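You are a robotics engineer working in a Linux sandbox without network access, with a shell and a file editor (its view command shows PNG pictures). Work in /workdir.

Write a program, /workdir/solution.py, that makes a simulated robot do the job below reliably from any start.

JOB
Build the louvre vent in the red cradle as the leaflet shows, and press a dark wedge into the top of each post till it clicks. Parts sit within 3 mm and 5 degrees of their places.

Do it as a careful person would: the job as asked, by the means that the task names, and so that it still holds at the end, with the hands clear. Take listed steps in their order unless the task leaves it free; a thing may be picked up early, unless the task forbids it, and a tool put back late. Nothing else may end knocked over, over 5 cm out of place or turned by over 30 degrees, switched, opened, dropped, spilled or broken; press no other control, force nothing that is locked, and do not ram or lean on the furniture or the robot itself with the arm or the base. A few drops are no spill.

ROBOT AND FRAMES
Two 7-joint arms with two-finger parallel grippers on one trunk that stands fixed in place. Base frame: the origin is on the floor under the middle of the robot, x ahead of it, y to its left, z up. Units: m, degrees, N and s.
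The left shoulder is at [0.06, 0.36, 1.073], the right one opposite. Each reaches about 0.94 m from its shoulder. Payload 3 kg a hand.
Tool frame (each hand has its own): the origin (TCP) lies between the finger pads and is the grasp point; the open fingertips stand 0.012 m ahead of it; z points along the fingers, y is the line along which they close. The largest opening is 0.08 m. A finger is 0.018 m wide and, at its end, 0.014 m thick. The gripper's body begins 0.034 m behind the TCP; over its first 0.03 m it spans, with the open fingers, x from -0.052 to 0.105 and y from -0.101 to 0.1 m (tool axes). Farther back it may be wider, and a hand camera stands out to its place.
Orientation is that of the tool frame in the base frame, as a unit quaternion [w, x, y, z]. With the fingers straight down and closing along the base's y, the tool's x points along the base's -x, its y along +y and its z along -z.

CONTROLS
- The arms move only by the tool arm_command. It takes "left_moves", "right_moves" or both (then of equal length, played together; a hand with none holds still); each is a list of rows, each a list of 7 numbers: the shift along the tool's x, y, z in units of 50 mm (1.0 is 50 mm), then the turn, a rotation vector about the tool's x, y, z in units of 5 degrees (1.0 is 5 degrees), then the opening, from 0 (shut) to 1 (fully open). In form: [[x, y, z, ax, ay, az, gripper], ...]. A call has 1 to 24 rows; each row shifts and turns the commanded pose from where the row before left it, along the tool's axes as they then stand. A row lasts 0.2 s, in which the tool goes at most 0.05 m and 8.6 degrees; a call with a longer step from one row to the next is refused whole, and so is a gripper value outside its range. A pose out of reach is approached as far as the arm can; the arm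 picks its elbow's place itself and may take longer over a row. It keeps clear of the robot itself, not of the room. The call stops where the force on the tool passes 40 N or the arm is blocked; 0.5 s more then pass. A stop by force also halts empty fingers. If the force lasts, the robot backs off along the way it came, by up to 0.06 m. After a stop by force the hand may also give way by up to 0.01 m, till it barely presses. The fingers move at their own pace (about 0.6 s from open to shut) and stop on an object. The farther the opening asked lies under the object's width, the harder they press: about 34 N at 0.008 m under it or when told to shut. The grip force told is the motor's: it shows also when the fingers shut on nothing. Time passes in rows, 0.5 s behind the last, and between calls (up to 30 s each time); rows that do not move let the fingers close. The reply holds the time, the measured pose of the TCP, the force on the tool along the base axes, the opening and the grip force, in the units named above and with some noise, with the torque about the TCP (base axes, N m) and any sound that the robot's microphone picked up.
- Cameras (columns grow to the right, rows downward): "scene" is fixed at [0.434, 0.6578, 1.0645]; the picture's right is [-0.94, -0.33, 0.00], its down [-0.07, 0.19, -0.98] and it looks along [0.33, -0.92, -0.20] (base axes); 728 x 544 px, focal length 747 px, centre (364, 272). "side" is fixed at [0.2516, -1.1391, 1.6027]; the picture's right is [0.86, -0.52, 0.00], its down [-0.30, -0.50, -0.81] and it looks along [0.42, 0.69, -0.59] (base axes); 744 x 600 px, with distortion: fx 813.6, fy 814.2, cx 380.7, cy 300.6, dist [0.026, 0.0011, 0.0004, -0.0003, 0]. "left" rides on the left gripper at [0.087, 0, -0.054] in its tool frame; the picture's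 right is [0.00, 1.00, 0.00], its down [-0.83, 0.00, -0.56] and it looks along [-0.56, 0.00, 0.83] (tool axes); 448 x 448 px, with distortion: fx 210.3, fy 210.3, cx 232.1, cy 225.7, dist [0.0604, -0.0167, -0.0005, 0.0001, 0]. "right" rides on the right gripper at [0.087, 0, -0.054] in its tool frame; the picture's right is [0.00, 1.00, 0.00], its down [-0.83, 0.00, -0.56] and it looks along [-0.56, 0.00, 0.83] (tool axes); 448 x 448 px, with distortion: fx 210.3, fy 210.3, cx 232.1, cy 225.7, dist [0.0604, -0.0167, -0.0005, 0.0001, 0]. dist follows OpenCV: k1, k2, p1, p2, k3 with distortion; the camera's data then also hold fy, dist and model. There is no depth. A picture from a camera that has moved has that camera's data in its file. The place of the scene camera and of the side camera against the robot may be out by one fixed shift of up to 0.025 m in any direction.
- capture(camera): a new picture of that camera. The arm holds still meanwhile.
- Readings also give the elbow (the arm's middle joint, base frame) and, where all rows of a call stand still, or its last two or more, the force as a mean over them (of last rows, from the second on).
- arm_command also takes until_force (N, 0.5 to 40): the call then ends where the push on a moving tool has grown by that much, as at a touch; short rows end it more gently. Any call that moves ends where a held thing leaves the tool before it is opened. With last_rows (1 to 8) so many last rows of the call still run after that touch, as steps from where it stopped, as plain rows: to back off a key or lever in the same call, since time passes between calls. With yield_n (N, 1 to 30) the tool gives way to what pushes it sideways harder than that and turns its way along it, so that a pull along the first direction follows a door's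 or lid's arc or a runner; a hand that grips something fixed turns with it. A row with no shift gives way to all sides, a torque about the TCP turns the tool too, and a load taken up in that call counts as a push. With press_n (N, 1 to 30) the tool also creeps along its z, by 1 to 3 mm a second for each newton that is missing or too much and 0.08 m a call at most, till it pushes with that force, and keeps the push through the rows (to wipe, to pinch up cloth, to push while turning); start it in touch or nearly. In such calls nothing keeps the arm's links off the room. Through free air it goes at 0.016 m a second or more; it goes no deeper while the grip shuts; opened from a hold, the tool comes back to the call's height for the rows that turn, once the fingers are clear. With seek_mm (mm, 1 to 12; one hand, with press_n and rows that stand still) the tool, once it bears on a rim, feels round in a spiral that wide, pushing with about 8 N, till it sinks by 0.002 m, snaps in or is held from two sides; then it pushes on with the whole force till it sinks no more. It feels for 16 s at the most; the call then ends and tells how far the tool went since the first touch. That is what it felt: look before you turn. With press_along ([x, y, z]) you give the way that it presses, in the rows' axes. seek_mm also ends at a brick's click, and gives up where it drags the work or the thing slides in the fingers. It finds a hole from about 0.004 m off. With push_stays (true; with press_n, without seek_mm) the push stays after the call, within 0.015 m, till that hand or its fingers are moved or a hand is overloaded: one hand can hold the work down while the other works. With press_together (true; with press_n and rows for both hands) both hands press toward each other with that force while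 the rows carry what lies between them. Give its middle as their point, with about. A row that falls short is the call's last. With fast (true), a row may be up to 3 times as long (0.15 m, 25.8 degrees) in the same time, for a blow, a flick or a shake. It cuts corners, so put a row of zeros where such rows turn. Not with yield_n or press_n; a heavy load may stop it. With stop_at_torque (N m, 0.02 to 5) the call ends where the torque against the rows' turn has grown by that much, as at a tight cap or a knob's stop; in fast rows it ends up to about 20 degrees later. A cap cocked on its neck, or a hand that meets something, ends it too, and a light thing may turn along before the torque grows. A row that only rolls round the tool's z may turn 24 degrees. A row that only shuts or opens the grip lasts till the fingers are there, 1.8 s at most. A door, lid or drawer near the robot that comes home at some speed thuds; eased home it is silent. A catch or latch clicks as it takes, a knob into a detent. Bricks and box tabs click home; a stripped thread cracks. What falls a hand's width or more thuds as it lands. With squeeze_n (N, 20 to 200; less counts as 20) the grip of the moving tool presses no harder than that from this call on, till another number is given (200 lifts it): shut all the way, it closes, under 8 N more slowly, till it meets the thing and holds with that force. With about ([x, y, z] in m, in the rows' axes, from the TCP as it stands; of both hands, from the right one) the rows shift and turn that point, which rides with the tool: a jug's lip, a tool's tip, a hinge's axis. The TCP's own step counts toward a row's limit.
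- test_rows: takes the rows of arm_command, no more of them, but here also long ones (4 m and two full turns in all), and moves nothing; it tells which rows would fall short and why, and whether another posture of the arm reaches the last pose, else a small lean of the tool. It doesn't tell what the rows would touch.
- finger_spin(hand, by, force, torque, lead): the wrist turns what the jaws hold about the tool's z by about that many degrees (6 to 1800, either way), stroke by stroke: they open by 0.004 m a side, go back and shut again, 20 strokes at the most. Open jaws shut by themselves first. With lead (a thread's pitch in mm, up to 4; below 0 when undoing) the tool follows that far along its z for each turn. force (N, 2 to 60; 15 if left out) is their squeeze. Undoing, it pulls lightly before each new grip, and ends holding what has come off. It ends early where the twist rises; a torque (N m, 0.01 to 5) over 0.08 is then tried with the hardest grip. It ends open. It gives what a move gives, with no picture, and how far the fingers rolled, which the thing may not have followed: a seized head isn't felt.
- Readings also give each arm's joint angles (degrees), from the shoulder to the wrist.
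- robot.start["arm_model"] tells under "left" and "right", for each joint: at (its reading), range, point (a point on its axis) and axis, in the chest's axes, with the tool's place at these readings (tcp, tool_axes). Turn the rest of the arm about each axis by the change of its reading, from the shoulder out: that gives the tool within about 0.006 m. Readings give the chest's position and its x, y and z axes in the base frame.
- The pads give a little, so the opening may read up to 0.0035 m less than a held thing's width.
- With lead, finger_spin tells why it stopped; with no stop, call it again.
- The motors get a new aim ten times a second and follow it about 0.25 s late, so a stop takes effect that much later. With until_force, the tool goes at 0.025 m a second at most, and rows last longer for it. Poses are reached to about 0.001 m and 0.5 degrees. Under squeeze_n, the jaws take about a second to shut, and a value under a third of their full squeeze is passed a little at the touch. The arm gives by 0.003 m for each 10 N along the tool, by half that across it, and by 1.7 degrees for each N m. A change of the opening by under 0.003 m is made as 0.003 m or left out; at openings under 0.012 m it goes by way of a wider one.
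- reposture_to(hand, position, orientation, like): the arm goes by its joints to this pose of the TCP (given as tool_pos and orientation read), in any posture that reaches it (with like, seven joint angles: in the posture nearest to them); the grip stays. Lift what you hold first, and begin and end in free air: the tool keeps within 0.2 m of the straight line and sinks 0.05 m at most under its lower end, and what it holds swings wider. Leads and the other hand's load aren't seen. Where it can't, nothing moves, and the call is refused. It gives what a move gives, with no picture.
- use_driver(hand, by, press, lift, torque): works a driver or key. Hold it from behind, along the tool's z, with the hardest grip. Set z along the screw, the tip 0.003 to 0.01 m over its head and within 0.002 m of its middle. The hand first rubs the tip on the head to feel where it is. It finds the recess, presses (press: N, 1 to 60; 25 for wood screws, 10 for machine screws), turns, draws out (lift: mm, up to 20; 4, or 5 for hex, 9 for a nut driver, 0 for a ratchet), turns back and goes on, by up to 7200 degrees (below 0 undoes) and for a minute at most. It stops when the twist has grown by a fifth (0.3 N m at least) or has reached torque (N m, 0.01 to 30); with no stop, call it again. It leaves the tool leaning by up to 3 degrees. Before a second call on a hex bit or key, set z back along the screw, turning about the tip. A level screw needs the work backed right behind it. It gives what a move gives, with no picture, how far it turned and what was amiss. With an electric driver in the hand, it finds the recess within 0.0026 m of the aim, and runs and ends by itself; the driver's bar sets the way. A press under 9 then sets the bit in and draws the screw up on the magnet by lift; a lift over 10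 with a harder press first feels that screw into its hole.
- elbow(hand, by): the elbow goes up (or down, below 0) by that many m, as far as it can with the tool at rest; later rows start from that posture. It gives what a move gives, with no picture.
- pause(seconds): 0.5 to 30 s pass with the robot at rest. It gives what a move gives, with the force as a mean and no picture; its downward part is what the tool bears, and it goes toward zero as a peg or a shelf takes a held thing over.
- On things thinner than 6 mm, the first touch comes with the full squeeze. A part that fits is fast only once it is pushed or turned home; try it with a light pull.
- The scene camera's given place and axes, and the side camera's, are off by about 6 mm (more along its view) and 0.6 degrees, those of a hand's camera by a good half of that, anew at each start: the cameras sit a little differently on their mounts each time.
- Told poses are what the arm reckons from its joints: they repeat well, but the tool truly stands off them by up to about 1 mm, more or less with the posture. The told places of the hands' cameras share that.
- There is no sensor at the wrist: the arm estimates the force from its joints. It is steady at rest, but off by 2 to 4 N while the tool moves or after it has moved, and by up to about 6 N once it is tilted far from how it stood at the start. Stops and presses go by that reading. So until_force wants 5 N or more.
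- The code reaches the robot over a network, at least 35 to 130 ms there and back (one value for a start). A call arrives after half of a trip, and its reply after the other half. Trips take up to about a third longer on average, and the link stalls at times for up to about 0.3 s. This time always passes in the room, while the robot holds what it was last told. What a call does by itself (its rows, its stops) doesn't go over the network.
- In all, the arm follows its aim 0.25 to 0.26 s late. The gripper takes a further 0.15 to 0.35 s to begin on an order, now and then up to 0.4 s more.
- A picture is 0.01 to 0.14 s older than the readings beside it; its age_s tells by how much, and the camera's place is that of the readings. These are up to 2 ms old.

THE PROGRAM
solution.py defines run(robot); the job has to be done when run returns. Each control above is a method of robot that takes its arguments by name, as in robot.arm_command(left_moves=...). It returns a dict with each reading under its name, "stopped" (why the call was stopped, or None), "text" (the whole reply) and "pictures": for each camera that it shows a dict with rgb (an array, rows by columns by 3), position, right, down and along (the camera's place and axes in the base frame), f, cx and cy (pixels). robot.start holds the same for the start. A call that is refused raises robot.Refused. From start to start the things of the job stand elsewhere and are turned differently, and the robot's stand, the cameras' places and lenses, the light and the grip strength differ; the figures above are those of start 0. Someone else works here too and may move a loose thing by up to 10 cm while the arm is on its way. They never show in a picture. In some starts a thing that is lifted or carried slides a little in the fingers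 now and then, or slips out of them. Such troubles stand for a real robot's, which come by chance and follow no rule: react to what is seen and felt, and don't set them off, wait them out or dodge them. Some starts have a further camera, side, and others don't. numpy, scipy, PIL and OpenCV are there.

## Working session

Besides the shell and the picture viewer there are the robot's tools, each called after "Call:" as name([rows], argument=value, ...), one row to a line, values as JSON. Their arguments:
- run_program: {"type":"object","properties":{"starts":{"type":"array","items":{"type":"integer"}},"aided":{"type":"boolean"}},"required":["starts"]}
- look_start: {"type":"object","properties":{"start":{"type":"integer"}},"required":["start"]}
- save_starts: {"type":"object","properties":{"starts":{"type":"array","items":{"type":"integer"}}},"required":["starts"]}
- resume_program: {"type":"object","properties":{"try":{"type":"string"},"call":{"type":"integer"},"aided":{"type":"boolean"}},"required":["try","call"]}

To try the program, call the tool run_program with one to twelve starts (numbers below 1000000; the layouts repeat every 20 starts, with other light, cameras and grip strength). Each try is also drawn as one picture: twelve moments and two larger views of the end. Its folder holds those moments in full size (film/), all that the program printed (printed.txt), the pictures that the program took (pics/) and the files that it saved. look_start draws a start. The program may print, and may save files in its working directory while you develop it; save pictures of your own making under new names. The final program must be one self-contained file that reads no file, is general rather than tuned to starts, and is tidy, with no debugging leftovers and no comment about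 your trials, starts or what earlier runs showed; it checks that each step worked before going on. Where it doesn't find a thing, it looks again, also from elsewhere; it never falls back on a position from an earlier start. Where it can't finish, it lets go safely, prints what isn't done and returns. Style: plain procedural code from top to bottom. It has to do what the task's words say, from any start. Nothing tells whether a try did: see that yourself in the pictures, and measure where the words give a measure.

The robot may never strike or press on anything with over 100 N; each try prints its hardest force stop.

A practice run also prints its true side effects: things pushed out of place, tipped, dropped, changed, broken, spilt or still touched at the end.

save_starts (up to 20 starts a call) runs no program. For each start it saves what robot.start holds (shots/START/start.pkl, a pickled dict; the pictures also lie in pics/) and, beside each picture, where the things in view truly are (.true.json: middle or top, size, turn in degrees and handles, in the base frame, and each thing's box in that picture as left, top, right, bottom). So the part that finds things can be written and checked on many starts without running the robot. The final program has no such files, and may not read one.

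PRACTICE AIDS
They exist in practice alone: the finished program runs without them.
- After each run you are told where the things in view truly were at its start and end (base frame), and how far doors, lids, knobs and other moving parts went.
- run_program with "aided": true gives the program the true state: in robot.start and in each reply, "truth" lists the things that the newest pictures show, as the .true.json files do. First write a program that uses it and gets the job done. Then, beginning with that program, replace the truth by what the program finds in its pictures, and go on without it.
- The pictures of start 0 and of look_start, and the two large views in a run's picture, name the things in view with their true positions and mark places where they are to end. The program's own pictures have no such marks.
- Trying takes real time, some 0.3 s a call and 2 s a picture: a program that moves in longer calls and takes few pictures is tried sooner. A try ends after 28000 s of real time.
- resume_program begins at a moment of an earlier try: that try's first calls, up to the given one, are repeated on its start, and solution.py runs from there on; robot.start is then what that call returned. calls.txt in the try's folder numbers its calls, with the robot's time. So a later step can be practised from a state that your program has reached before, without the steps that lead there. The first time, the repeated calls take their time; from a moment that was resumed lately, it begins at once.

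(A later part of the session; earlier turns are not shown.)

```bash
cd /workdir && cat build.sh && wc -l src/* && cat src/1_shapes.py src/2_vision.py
```

```text
#!/bin/bash
cd /workdir; cat src/[1-9]_*.py > solution.py
[ "$1" = final ] || cat dev/conf.py dev/debug.py >> solution.py
python3 -c "exec(open('/workdir/solution.py').read())" && wc -l solution.py
  287 src/1_shapes.py
  331 src/2_vision.py
  190 src/3_plan.py
  164 src/4_move.py
  185 src/5_track.py
  283 src/6_job.py
 1440 total
"""Build the louvre vent in the red cradle and wedge its posts.

Things are found by fitting their edges to pictures from the hand cameras. Each part is
carried from seat to seat, by way of a free seat or the other hand where one grip won't do.
Poses are 4 x 4 matrices, lengths are in metres and angles in degrees.
"""
import itertools

import cv2
import numpy as np
from numpy.linalg import inv, norm
from scipy.spatial.transform import Rotation


class Trouble(Exception):
    """A step did not work."""


# ---------------------------------------------------------------- geometry

def frame(shift=(0, 0, 0), turn=(0, 0, 0)):
    """Pose (or poses) from a shift and a rotation vector."""
    shift, turn = np.broadcast_arrays(np.asarray(shift, float), np.asarray(turn, float))
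    pose = np.zeros(shift.shape[:-1] + (4, 4))
    pose[..., :3, :3] = Rotation.from_rotvec(np.radians(turn)).as_matrix()
    pose[..., :3, 3] = shift
    pose[..., 3, 3] = 1
    return pose


def at(x=0, y=0, z=0, yaw=0):
    return frame((x, y, z), (0, 0, yaw))


def turn_of(pose):
    return np.degrees(Rotation.from_matrix(pose[..., :3, :3]).as_rotvec())


def moved(pose, points):
    return points @ pose[:3, :3].T + pose[:3, 3]


def unit(vectors):
    return vectors / (norm(vectors, axis=-1, keepdims=True) + 1e-12)


def dot(a, b):
    return (a * b).sum(-1, keepdims=True)


def aimed(point, direction):
    """A pose at the point with its z along the direction."""
    pose = frame(point)
    pose[:3, :3] = Rotation.align_vectors([direction], [(0, 0, 1)])[0].as_matrix()
    return pose


def block(length, width, bottom, top, x=0, y=0):
    """A block is the matrix that maps the cube from -1 to 1 onto it."""
    return at(x, y, (bottom + top) / 2) @ np.diag([length / 2, width / 2, (top - bottom) / 2, 1])


def heights(blocks):
    """Lowest and highest z of each block."""
    half = abs(blocks[..., 2, :3]).sum(-1)
    return blocks[..., 2, 3] - half, blocks[..., 2, 3] + half


def clearance(bodies, obstacles):
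    """Least gap between each body (a set of blocks) and the obstacles; below 0 they overlap."""
    least = np.full(len(bodies), 0.05)
    own, other = bodies[:, :, None], obstacles[None, None]
    spans = abs(own[..., :3, :3]).sum(-1) + abs(other[..., :3, :3]).sum(-1)
    body, i, j = np.nonzero((abs(own[..., :3, 3] - other[..., :3, 3]) < spans + 0.05).all(-1))
    a, b = bodies[body, i], obstacles[j]
    sides = np.concatenate([a[:, :3, :3], b[:, :3, :3]], 2)
    edges = unit(sides.transpose(0, 2, 1))
    crossed = np.cross(edges[:, :3, None], edges[:, None, 3:]).reshape(-1, 9, 3)
    axes = unit(np.concatenate([edges, crossed + 1e-6], 1))
    apart = abs(axes @ (a - b)[:, :3, 3:])[..., 0] - abs(axes @ sides).sum(-1)
    np.minimum.at(least, body, apart.max(1))
    return least


def hidden(eye, points, blocks):
    """Which points lie behind a block, seen from the eye."""
    size = norm(blocks[:, :3, :3], axis=1)
    axes = blocks[:, :3, :3] / size[:, None]
    start = (eye - blocks[:, None, :3, 3]) @ axes
    ray = (points - eye) @ axes + 1e-12
    a, b = (-size[:, None] + 0.0003 - start) / ray, (size[:, None] - 0.0003 - start) / ray
    enter, leave = np.minimum(a, b).max(2), np.maximum(a, b).min(2)
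    return ((enter < leave) & (enter < 1) & (leave > 0)).any(0)


# ---------------------------------------------------------------- the things of the job
# Each shape has its origin in the middle of its foot, with x along a rail.

CORNERS = np.array([[1, 1], [-1, 1], [-1, -1], [1, -1]]) / 2


def ring(length, width, z, pose=np.eye(4)):
    corners = moved(pose, np.c_[CORNERS * (length, width), [z] * 4])
    return [(corners[i], corners[i - 1]) for i in range(4)]


def uprights(length, width, bottom, top):
    return [((x, y, bottom), (x, y, top)) for x, y in CORNERS * (length, width)]


def cage(length, width, bottom, top):
    return ring(length, width, bottom) + ring(length, width, top) + uprights(length, width, bottom, top)


def marks_of(edges):
    """Closely spaced marks on the edges, and the run of edge that each stands for."""
    marks, runs = [], []
    for a, b in np.array(edges, float):
        count = max(1, round(norm(b - a) / 0.002))
        marks += [a + (b - a) * (i + 0.5) / count for i in range(count)]
        runs += [(b - a) / count] * count
    return np.array(marks), np.array(runs)


def shape(edges, blocks, colours):
    """Marks on the edges, blocks for the bulk, and coloured spots on the blocks' faces."""
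    marks, runs = marks_of(edges)
    spots, tints = [], []
    for body, colour in zip(blocks, colours):
        cells = np.clip(norm(body[:3, :3], axis=0) // 0.0025, 1, 6)
        for axis, side in itertools.product(range(3), (-1, 1)):
            grid = [[side] if k == axis else (np.arange(n) * 2 + 1) / n - 1 for k, n in enumerate(cells)]
            face = moved(body, np.array(list(itertools.product(*grid))))
            spots += list(face)
            tints += [list(COLOURS).index(colour)] * len(face)
    return {'marks': marks, 'runs': runs, 'blocks': np.array(blocks), 'spots': np.array(spots), 'tints': np.array(tints)}


# Log red/green, log blue/green and log brightness, each less that of the bench's green; then their spreads.
COLOURS = {
    'red': ((1.00, 0.10, -0.20), (0.16, 0.07, 0.40)),
    'white': ((0.24, 0.12, 0.25), (0.06, 0.05, 0.40)),
    'grey': ((0.20, 0.16, -0.30), (0.05, 0.04, 0.40)),
    'walnut': ((0.51, -0.03, -0.80), (0.08, 0.06, 0.33)),
    'brown': ((0.52, -0.05, -0.70), (0.08, 0.08, 0.62)),
    'beech': ((0.50, -0.05, -0.10), (0.06, 0.05, 0.38)),
    'pale': ((0.38, -0.08, -0.10), (0.05, 0.05, 0.40)),
}

SLOTS = [at(0.034 * i, yaw=45) for i in range(-2, 3)]
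MORTISES = [at(-0.113), at(0.113)]
RACK_SLOTS = [at(0.044 * i, 0.04, yaw=45) for i in range(-2, 3)]
RACK_MORTISES = [at(-0.09, -0.04), at(0.09, -0.04)]
RACK_NOTCHES = [at(-0.025, -0.04), at(0.025, -0.04)]
LEAN = frame(turn=(-27, 0, 0))


def holes(length, width, z, poses):
    return [edge for pose in poses for edge in ring(length, width, z, pose)]


SHAPES = {
    'cradle': shape(
        cage(0.31, 0.12, 0, 0.02) + ring(0.308, 0.084, 0.03) + ring(0.308, 0.084, 0.02)[1::2] + ring(0.272, 0.045, 0.02),
        [block(0.31, 0.12, 0, 0.02)] + [block(0.308, 0.0185, 0.02, 0.0295, y=y) for y in (-0.0327, 0.0327)]
        + [block(0.017, 0.047, 0.02, 0.0295, x=x) for x in (-0.1455, 0.1455)],
        ['white'] + ['red'] * 4),
    'rack': shape(
        ring(0.236, 0.136, 0.029) + uprights(0.236, 0.136, 0.009, 0.029) + ring(0.24, 0.14, 0)
        + holes(0.0412, 0.007, 0.0285, RACK_SLOTS) + holes(0.0148, 0.0227, 0.0285, RACK_MORTISES)
        + holes(0.0052, 0.021, 0.0285, RACK_NOTCHES),
        [block(0.236, 0.136, 0, 0.0285)], ['grey']),
    'bottom rail': shape(
        cage(0.27, 0.044, 0, 0.026) + holes(0.04, 0.0061, 0.0247, SLOTS) + holes(0.0144, 0.0218, 0.0247, MORTISES),
        [block(0.27, 0.044, 0, 0.0247)], ['walnut']),
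    'top rail': shape(
        cage(0.27, 0.044, 0, 0.02) + holes(0.0406, 0.0066, 0.02, SLOTS) + holes(0.0144, 0.0224, 0.02, MORTISES),
        [block(0.27, 0.044, 0, 0.02)], ['beech']),
    'slat': shape(cage(0.04, 0.006, 0.0004, 0.1096), [block(0.04, 0.006, 0, 0.11)], ['pale']),
    'post': shape(
        cage(0.026, 0.044, 0.017, 0.097) + ring(0.0132, 0.0212, 0.0004) + uprights(0.014, 0.022, 0, 0.017)
        + ring(0.0132, 0.0212, 0.1206)[::2] + uprights(0.014, 0.022, 0.097, 0.121)
        + uprights(0.0044, 0.022, 0.107, 0.121),
        [block(0.026, 0.044, 0.017, 0.097), block(0.014, 0.022, 0, 0.12)], ['beech', 'beech']),
    'wedge': shape(
        ring(0.0066, 0.02, 0.032) + ring(0.0024, 0.02, 0) + ring(0.0024, 0.02, 0)[1::2] * 4
        + [((x * 0.0024, y * 0.02, 0), (x * 0.0066, y * 0.02, 0.032)) for x, y in CORNERS],
        [block(0.0026, 0.02, 0, 0.016), block(0.0046, 0.02, 0.016, 0.032)], ['brown', 'brown']),
    'leaflet': shape(
        np.delete(ring(0.42, 0.18, 0, LEAN @ at(z=0.09) @ frame(turn=(90, 0, 0))), 1, 0),
        [LEAN @ block(0.42, 0.002, 0, 0.18, y=0.001), LEAN @ block(0.42, 0.002, 0.18, 0.297, y=0.001)], ['white']),
}

# For a holder and a kind of part: the seats, and how deep the part goes in.
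SEATS = {
    ('cradle', 'bottom rail'): ([at(z=0.02)], 0.010),
    ('bottom rail', 'slat'): ([at(z=0.010) @ hole for hole in SLOTS], 0.016),
    ('bottom rail', 'post'): ([at(z=0.009) @ hole for hole in MORTISES], 0.017),
    ('bottom rail', 'top rail'): ([at(z=0.106)], 0.024),
    ('top rail', 'wedge'): ([at(z=0.010) @ hole for hole in MORTISES], 0.014),
    ('rack', 'slat'): ([at(z=0.009) @ hole for hole in RACK_SLOTS], 0.020),
    ('rack', 'post'): ([at(z=0.012) @ hole for hole in RACK_MORTISES], 0.017),
    ('rack', 'wedge'): ([at(z=0.017) @ hole for hole in RACK_NOTCHES], 0.012),
}

# The ways in which a small part can lie loose or lean; all else stands as it is drawn.
RESTS = {'post': [(0, 90, 0), (90, 0, 0), (0, 0, 0), (0, 55, 0), (55, 0, 0), (0, 20, 0), (20, 0, 0)],
         'slat': [(90, 0, 0), (0, 90, 0), (65, 0, 0), (40, 0, 0), (15, 0, 0), (0, 55, 0), (0, 20, 0),
                  (87.75, -23.5, 23.5), (80.9, -46.7, 46.7)],
         'wedge': [(0, 86.3, 0), (0, 0, 0), (90, 0, 0), (0, 45, 0)]}
END_OVER_END = {part: frame((0, 0, length), (0, 180, 0)) for part, length in (('slat', 0.11), ('post', 0.114), ('wedge', 0.032))}
LEVELS = (0, 0, 0.02, 0.0295, 0.0295, 0.046, 0.146)  # heights over the bench on which a loose part can come to rest
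FIXTURES = ('cradle', 'rack', 'leaflet')  # these stand level on the bench

# Both fingers in the tool frame, for each opening in millimetres, and the rest of the hand.
FINGER = np.array([block(0.018, 0.014, -0.0065, 0.012, y=0.007), block(0.022, 0.022, -0.036, -0.023, y=0.015),
                   frame((0, 0.0175, -0.0145), (32, 0, 0)) @ block(0.02, 0.008, -0.012, 0.012)])
FINGERS = [np.concatenate([at(yaw=yaw) @ at(y=opening / 2000) @ FINGER for yaw in (0, 180)]) for opening in range(84)]
HAND_BLOCKS = np.array([
    block(0.05, 0.206, -0.06, -0.035), block(0.064, 0.206, -0.13, -0.06),
    block(0.028, 0.06, -0.10, -0.06, x=-0.042), block(0.12, 0.12, -0.27, -0.12),
    block(0.05, 0.02, -0.11, -0.06, x=0.055), block(0.048, 0.04, -0.088, -0.042, x=0.094)])

# The outlines of the black pads as a hand's camera sees them, with the fingers fully open.
PAD_EDGES = np.array([
    ((9.4, 41.0, 9.2), (9.4, 48.3, 9.2)), ((9.4, 48.8, -4.0), (9.4, 48.8, 8.2)), ((9.4, 53.6, -4.0), (9.4, 53.6, 8.2)),
    ((8.4, 48.8, -5.0), (-8.6, 48.5, -5.0)), ((-9.6, 41.5, -5.0), (-9.6, 48.3, -5.0))]) / 1000


# ---------------------------------------------------------------- where things are

where = {}  # name: (holder or None, pose in the holder's frame); the hands are holders too
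hands = {}  # name: its last readings and its camera's calibration
bench = {'top': 0.74, 'doubt': 0.003}
lost = set()  # things that have to be looked for
setbacks = []  # (hand, tool pose) where a grip or an insertion failed
sounds = []  # all that the microphone has heard
clicked = set()  # wedges that were pressed home


def kind(name):
    return name.rstrip(' 12345')


def pose_of(name):
    holder, pose = where[name]
    return pose if holder is None else pose_of(holder) @ pose


def root_of(name):
    holder = where[name][0]
    return name if holder is None else root_of(holder)


def family(name):
    """The thing and all that it holds."""
    return [name] + [member for other in where if where[other][0] == name for member in family(other)]


def known(but=()):
    return [name for name in where if name not in but and root_of(name) not in lost]


def put(name, holder, pose):
    where[name] = holder, pose if holder is None else inv(pose_of(holder)) @ pose


def middle_of(name):
    """The thing's own axes, set in the middle of its bulk."""
    return pose_of(name) @ frame(SHAPES[kind(name)]['marks'].mean(0))


def blocks_of(names):
    blocks = [pose_of(name) @ SHAPES[kind(name)]['blocks'] for name in names if name not in hands]
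    return np.concatenate(blocks + [np.zeros((0, 4, 4))])


def fixed_things(but=()):
    return [name for name in known(but) if root_of(name) not in hands]


def obstacles(but=()):
    return np.concatenate([blocks_of(fixed_things(but)), [block(1.2, 2.4, 0, bench['top'], x=1.1)]])


def hand_blocks(hand):
    return pose_of(hand) @ np.concatenate([FINGERS[max(0, round(hands[hand]['opening'] * 1000))], HAND_BLOCKS])


# ---------------------------------------------------------------- fitting shapes to pictures

DIRECTIONS = 12
GAMMA = 2.2
dice = np.random.default_rng(0)


def develop(picture, hand):
    """Undistort a picture and map, for each edge direction, the distance to the nearest such edge."""
    lens = np.array([[picture['f'], 0, picture['cx'] - 0.5],
                     [0, picture.get('fy', picture['f']), picture['cy'] - 0.5], [0, 0, 1]])
    size = picture['rgb'].shape[1::-1]
    maps = cv2.initUndistortRectifyMap(lens, np.array(picture.get('dist', [0.0] * 5)), None, lens, size, cv2.CV_32FC1)
    rgb = cv2.remap(picture['rgb'].astype(np.float32), *maps, cv2.INTER_CUBIC, borderMode=cv2.BORDER_REPLICATE)
    valid = (maps[0] > 3) & (maps[0] < size[0] - 4) & (maps[1] > 3) & (maps[1] < size[1] - 4)
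    rgb = np.maximum(rgb, 0)
    tone = 130 * np.log(cv2.GaussianBlur(rgb, (0, 0), 0.7) + 40)
    dx, dy = cv2.Sobel(tone, cv2.CV_32F, 1, 0), cv2.Sobel(tone, cv2.CV_32F, 0, 1)
    strength = np.sqrt((dx * dx + dy * dy).mean(2))
    angle = 0.5 * np.arctan2(2 * (dx * dy).sum(2), (dx * dx - dy * dy).sum(2))
    faint = max(12.0, 2.4 * float(np.median(strength)))
    ridges = cv2.Canny(np.int16(strength * np.cos(angle)), np.int16(strength * np.sin(angle)),
                       0.8 * faint, 1.2 * faint, L2gradient=True) > 0
    distance = np.full((DIRECTIONS, size[1], size[0]), 99, np.float32)
    for k in range(DIRECTIONS):
        alike = ridges & valid & (np.cos(2 * angle - 2 * np.pi * k / DIRECTIONS) > 0.8)
        distance[k][valid] = cv2.distanceTransform(np.uint8(~alike), cv2.DIST_L2, 3)[valid]
    level = np.log(cv2.GaussianBlur(rgb, (0, 0), 1.0) + 4)
    tint = np.dstack([level[..., 0] - level[..., 1], level[..., 2] - level[..., 1], level.mean(2)])
    camera = frame(picture['position'])
    camera[:3, :3] = Rotation.from_matrix(np.c_[picture['right'], picture['down'], picture['along']]).as_matrix()
    camera = camera @ hands[hand]['mount']
    hands[hand]['eye'] = inv(pose_of(hand)) @ camera
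    return {'hand': hand, 'camera': camera, 'lens': lens, 'valid': valid, 'faint': faint, 'distance': distance,
            'light': cv2.GaussianBlur(rgb ** GAMMA, (0, 0), 0.6), 'tint': tint - hands[hand]['green'],
< truncated lines 337-364 >
...shapes of these things as one, in the base frame, with all that can hide it."""
    parts = [(pose_of(name), SHAPES[kind(name)]) for name in names]
    return {'marks': np.concatenate([moved(pose, s['marks']) for pose, s in parts]),
            'runs': np.concatenate([s['runs'] @ pose[:3, :3].T for pose, s in parts]),
            'spots': np.concatenate([moved(pose, s['spots']) for pose, s in parts]),
            'tints': np.concatenate([s['tints'] for _, s in parts]),
            'blocks': blocks_of(names), 'others': blocks_of(known(names))}


def screens_for(view, model, shift):
    return np.concatenate([shift @ model['blocks'], model['others'], view['screens']])


def outline(view, model, shift):
    """The visible marks of the shifted model, their normals in the picture and their lengths in pixels."""
    marks, runs = moved(shift, model['marks']), model['runs'] @ shift[:3, :3].T
    seen = in_sight(view, marks, screens_for(view, model, shift))
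    along = (pixels(view, marks[seen] + runs[seen]) - pixels(view, marks[seen])).T
    return marks[seen], unit(along[:, ::-1] * (1, -1)), np.minimum(norm(along, axis=1), 4)


def direction_of(normals):
    return np.round(np.arctan2(normals[..., 1], normals[..., 0]) * DIRECTIONS / np.pi).astype(int) % DIRECTIONS


def likeness(tint, colour):
    """From 0 to 1, how much tints look like the colour (or colours) with this number."""
    middle, spread = np.array(list(COLOURS.values()))[colour].swapaxes(0, -2)
    return np.exp(-0.5 * (((tint - middle) / spread) ** 2).sum(-1) / 2)


def edge_support(view, model, shift):
    """The share of the visible edges that the picture bears out; their length in pixels, and that across the rest."""
    marks, normals, lengths = outline(view, model, shift)
    borne = lengths * (view['distance'][(direction_of(normals), *cells(view, pixels(view, marks)))] < 1.2)
    return borne.sum() / (lengths.sum() + 10), lengths.sum(), np.linalg.eigvalsh(normals.T * borne @ normals)[0]


def colour_support(view, model, shift):
    spots = moved(shift, model['spots'])
    seen = in_sight(view, spots, screens_for(view, model, shift))
    alike = likeness(view['tint'][cells(view, pixels(view, spots[seen]))], model['tints'][seen])
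    return (alike > 0.3).sum() / (len(alike) + 1)


def shifts(pivot, spread, steps):
    """Motions about the pivot; a step of 1 is the spread along or about that axis of the pivot."""
    amounts = steps * spread
    return pivot @ frame(amounts[..., :3], amounts[..., 3:]) @ inv(pivot)


def slopes(view, marks, normals, pivot, spread):
    """How far each mark moves across its edge, in pixels, for a step of 1 in each of the six ways."""
    change = pixels(view, marks, shifts(pivot, spread, np.eye(6) * 0.01)) - pixels(view, marks)
    return (change * normals.T).sum(1).T * 100


def search(view, model, pivot, spread):
    """Coarse to fine random search, along many lines at once, for the steps that fit the edges best."""
    steps = dice.normal(size=(3000, 1, 6)) * dice.uniform(0.5, 1.3, (3000, 1, 1))
    best, reach = np.zeros(6), None
    while reach is None or reach > 0.7:
        shift = shifts(pivot, spread, best)
        marks, normals, lengths = outline(view, model, shift)
        if lengths.sum() < 10:
            break
        some = np.searchsorted(np.cumsum(lengths), (np.arange(160) + 0.5) * lengths.sum() / 160)
        marks, normals = moved(inv(shift), marks[some]), normals[some]
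        slope = slopes(view, marks, normals, pivot, spread)
        stiffness = slope.T @ slope / len(slope)
        if reach is None:
            reach = 1.2
            while np.linalg.det(np.eye(6) + stiffness / reach ** 2) > 60 ** 2:
                reach *= 1.2
        steps[-1, 0] = 0
        spots = pixels(view, marks, shifts(pivot, spread, steps.reshape(-1, 6)))
        off = view['distance'][(direction_of(normals), *cells(view, spots))]
        score = (1 / (1 + (off / reach) ** 2)).mean(1).reshape(len(steps), -1) - 0.003 * (steps ** 2).sum(2)
        lines = np.argsort(-score.max(1))[:min(128, max(8, len(steps) // 2))]
        good = steps[lines, score.argmax(1)[lines]]
        best, reach = good[0], reach * 0.65
        jitter = dice.normal(size=(len(good), 1600 // len(good), 6))
        jitter[:, -1] = 0
        steps = good[:, None] + jitter @ np.linalg.cholesky(inv(4 * np.eye(6) + stiffness / reach ** 2)).T
    return best


def polish(view, model, pivot, spread, steps):
    """Robust least squares on the edges found within a few pixels, to a fraction of a pixel."""
    for reach in (3.0, 2.0, 1.5):
        marks, normals, lengths = outline(view, model, shifts(pivot, spread, steps))
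        if lengths.sum() < 10:
            break
        across = np.arange(-reach - 1, reach + 1.1, 0.5)
        line = pixels(view, marks).T[:, None] + across[:, None] * normals[:, None]
        profile = np.mean([cv2.remap(view['light'], np.float32(line + k * normals[:, None, ::-1] * (1, -1)), None,
                                     cv2.INTER_CUBIC, borderMode=cv2.BORDER_REPLICATE) for k in (-1, 0, 1)], 0)
        grey = (np.maximum(profile, 1) ** (1 / GAMMA)).mean(1, keepdims=True)
        rise = norm((profile[:, 2:] - profile[:, :-2]) / grey ** (GAMMA - 1) / (grey + 40), axis=2) * 273 / view['faint']
        before, peak, after = rise[:, :-2], rise[:, 1:-1], rise[:, 2:]
        merit = np.sqrt(peak) * (peak >= before) * (peak > after) * np.exp(-0.5 * (across[2:-2] / reach) ** 2)
        i = np.arange(len(marks)), merit.argmax(1)
        off = across[2:-2][i[1]] + 0.25 * (before - after)[i] / np.minimum((before - 2 * peak + after)[i], -1e-6)
        trust = lengths / (4 + lengths.sum() / 100) * np.clip(peak[i] / 2 - 0.3, 0, 1) * (merit[i] > 0)
        slope, change = slopes(view, marks, normals, pivot, spread), np.zeros(6)
        for _ in range(6):
            weight = trust / (1 + ((slope @ change - off) / (0.45 * reach)) ** 2) ** 2
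            change = np.linalg.solve(slope.T * weight @ slope + np.eye(6), slope.T * weight @ off - steps)
        steps = steps + change
    return steps


def fit(view, model, pivot, spread):
    """The motion that lays the model on the picture."""
    spread = np.array(spread, float)
    return shifts(pivot, spread, polish(view, model, pivot, spread, search(view, model, pivot, spread)))


def calibrate(view):
    """Correct the camera's place on the hand by the open fingers, and learn how it shows the bench's green."""
    hand, tool, nothing = view['hand'], pose_of(view['hand']), np.zeros((0, 4, 4))
    marks, runs = marks_of(np.concatenate([PAD_EDGES, PAD_EDGES * (1, -1, 1)]))
    pads = {'marks': moved(tool, marks), 'runs': runs @ tool[:3, :3].T, 'blocks': nothing, 'others': nothing}
    bare = dict(view, screens=nothing)
    fits = [fit(bare, pads, view['camera'], (0.003, 0.003, 0.005, 0.2, 0.2, 0.3)) for _ in range(3)]
    share, shift = max(((edge_support(bare, pads, shift)[0], shift) for shift in fits), key=lambda pair: pair[0])
    if share < 0.7:
        return False
    tints = view['tint'][view['valid']]
    redness = np.maximum(tints[:, 0], tints[:, 1] - 0.1)
    green = np.median(tints[redness < np.percentile(redness, 20)], axis=0)
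    hands[hand]['mount'] = hands[hand]['mount'] @ inv(view['camera']) @ inv(shift) @ view['camera']
    hands[hand]['green'] = hands[hand]['green'] + green
    view['camera'], view['tint'] = inv(shift) @ view['camera'], view['tint'] - green
    return True


def on_bench(points):
    return (abs(points[..., 0] - 0.79) < 0.35) & (abs(points[..., 1]) < 0.74)


def novelty(view, name):
    """For each pixel 1, or less where it shows a known thing that can be taken for this one."""
    doubles = known([*family(name), 'cradle', 'rack'])
    (rows, columns), eye = np.indices(view['valid'].shape)[:, 2::4, 2::4], view['camera'][:3, 3]
    covered = hidden(eye, eye + 2 * rays_through(view, rows.ravel(), columns.ravel()), blocks_of(doubles))
    return cv2.resize(np.where(covered, 0.3, 1).reshape(rows.shape), view['valid'].shape[::-1])


def guesses(view, alike, name, rest, centre, radius, angle):
    """A few scored poses of a thing that rests in this way, from where its colours show and from its upper edges."""
    where[name] = None, frame(turn=rest)
    where[name] = None, at(z=bench['top'] - heights(blocks_of([name]))[0].min()) @ pose_of(name)
    model, zenith, eye = model_of(family(name)), np.array([0.8, 0, 50]), view['camera'][:3, 3]

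    def uppermost(points, count):
        covered = hidden(zenith, points - (0, 0, 0.002), model['blocks'] @ np.diag([1.05, 1.05, 1.05, 1]))
        return dice.choice(np.nonzero(covered & ~hidden(zenith, points, model['blocks']))[0], count)

    some, few = uppermost(model['spots'], 50), uppermost(model['marks'], 70)
    spots, tints, marks, runs = model['spots'][some], model['tints'][some], model['marks'][few], model['runs'][few]
    colour = (np.bincount(tints, minlength=len(COLOURS)) ** 2 / (alike.sum((1, 2)) + 1000)).argmax()
    seeds = dice.choice(alike[0].size, 200000, p=unit(alike[colour].ravel() + 1e-9) ** 2)
    rays = rays_through(view, *np.unravel_index(seeds, alike[0].shape))
    anchors = spots[dice.choice(np.nonzero(tints == colour)[0], len(seeds))]
    levels = dice.choice([0] if name in FIXTURES else LEVELS, (len(seeds), 1))
    points = eye + rays * (anchors[:, 2:] + levels - eye[2]) / np.minimum(rays[:, 2:], -1e-3)
    keep = np.nonzero(on_bench(points) & (norm(points[:, :2] - centre[:2, 3], axis=1) < radius + 0.15))[0][:40000]
    keep = keep[hidden(zenith, np.c_[points[keep, :2], bench['top'] + levels[keep] - 0.004], obstacles(family(name)))][:16000]
    keep = keep[~hidden(eye, points[keep], np.concatenate([model['others'], view['screens']]))]
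    if len(keep) < 10:
        return []
    poses = frame(points[keep], dice.uniform(-angle, angle, (len(keep), 1)) * (0, 0, 1)) @ frame(-anchors[keep])
    size = norm(marks[:, :2], axis=1).max()
    for reach in (4.0, 2.5, 1.5):
        spot = pixels(view, marks, poses)
        along = pixels(view, marks + runs, poses) - spot
        normals = np.stack([along[:, 1], -along[:, 0]], -1)
        off = view['distance'][(direction_of(normals), *cells(view, spot))]
        match = np.log(0.1 + alike[(tints, *cells(view, pixels(view, spots, poses)))]).mean(1)
        score = (1 / (1 + (off / reach) ** 2)).mean(1) * np.exp(match)
        score *= norm((poses @ pose_of(name) - centre)[:, :2, 3], axis=1) < radius
        good, order, ends = [], np.argsort(-score), poses[:, :2] @ [[0, size], [0, 0], [0, 0], [1, 1]]
        while len(order) and len(good) < reach ** 2 * 4:
            good.append(order[0])
            order = order[norm(ends[order] - ends[order[0]], axis=1).sum(1) > 0.3 * size]
        nudge = dice.normal(size=(60, 3)) * reach * 0.0012
        nudge[0] = 0
        best, poses = poses[good], (poses[good, None] @ frame(nudge * (1, 1, 0), nudge * (0, 0, 60 / size))).reshape(-1, 4, 4)
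    return [(worth * 0.9 ** i, pose @ pose_of(name)) for i, (worth, pose) in enumerate(zip(score[good], best)) if worth > 0]


def shown(name):
    """The things whose edges tell where this one is: what stands on the bench is known by its load too."""
    return family(name) if where[name][0] is None else [name]


def merit(view, name):
    """How well the picture bears out a thing: near 1 is sure, under 0.5 is doubtful."""
    model = model_of(shown(name))
    share, length, _ = edge_support(view, model, np.eye(4))
    return share * min(1, 0.4 + colour_support(view, model, np.eye(4))) * length / (length + 10)


def sight(view, name):
    """The share of a thing that lies in the picture and is not hidden by other things."""
    model = model_of(shown(name))
    return in_sight(view, model['marks'], np.concatenate([model['others'], view['screens']])).mean()


def line_of_sight(view, name):
    middle = middle_of(name)[:3, 3]
    return aimed(middle, middle - view['camera'][:3, 3])


def settle(view, name, pivot, spread):
    """Fit a thing to the picture, but not into what it rests on; tell the merit of the fit."""
    put(name, where[name][0], fit(view, model_of(shown(name)), pivot, spread) @ pose_of(name))
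    if where[name][0] is None and name not in FIXTURES:
        nearer = frame(np.arange(13)[:, None] * -0.001 * line_of_sight(view, name)[:3, 2])
        free = clearance(nearer[:, None] @ blocks_of([name]), obstacles(family(name))) > -0.0007
        where[name] = None, nearer[free.argmax()] @ pose_of(name)
    return merit(view, name)


def best_fit(view, name, pivots, spreads):
    """Fit with each of the spreads, about one pivot or one for each; a later one has to fit clearly better."""
    start, best = where[name], (-1, None)
    for rank, (pivot, spread) in enumerate(zip(np.broadcast_to(pivots, (len(spreads), 4, 4)), spreads)):
        where[name] = start
        if best[0] + 0.05 * rank < 1:
            worth = settle(view, name, pivot, spread)
            if worth > best[0] + 0.05 * rank:
                best = worth, where[name]
    where[name] = best[1]
    return best[0]


def fit_loose(view, name, sighting):
    """Fit a small loose part: as level and as high as it is thought to lie, then freely along a line of sight."""
    pivots = [at(*middle_of(name)[:3, 3])] + [line_of_sight(sighting, name)] * 2
    return best_fit(view, name, pivots, [(0.004, 0.004, 0.0007, 0.7, 0.7, 4), (0.004, 0.004, 0.01, 5, 5, 4),
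                                         (0.006, 0.006, 0.03, 15, 15, 6)])


def discover(view, name, near=None):
    """The best fit of a loose thing, anywhere or near (a pose, a radius, an angle): its merit and its pose."""
    start, best, novel = where[name], (0, pose_of(name)), novelty(view, name)
    alike = np.array([likeness(view['tint'], colour) * view['valid'] * novel for colour in range(len(COLOURS))])
    centre, radius, angle = near or (at(x=0.8), 0.9, 180)
    rests = [turn_of(centre)] if angle < 180 else RESTS.get(kind(name), [(0, 0, 0)])
    poses = [guess for rest in rests for guess in guesses(view, alike, name, rest, centre, radius, angle)]
    for _, pose in sorted(poses, key=lambda guess: -guess[0])[:8 + len(rests)]:
        where[name] = None, pose
        if name in FIXTURES:
            worth = best_fit(view, name, middle_of(name), [(r, r, bench['doubt'], 0.3, 0.3, 400 * r) for r in (0.005, 0.015)])
        elif kind(name) in RESTS:
            worth = fit_loose(view, name, view)
        else:
            worth = best_fit(view, name, line_of_sight(view, name), [(0.004, 0.004, 0.012, 5, 5, 4), (0.005, 0.005, 0.03, 15, 15, 6)])
        model = model_of(shown(name))
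        worth *= min(1, edge_support(view, model, np.eye(4))[2] / 6)
        worth *= 0.75 + 0.25 * novel[cells(view, pixels(view, model['spots']))].mean()
        if worth > best[0] and on_bench(middle_of(name)[:3, 3]) and clearance(blocks_of([name])[None], obstacles(family(name)))[0] > -0.008:
            best = worth, pose_of(name)
    where[name] = start
    return best
```

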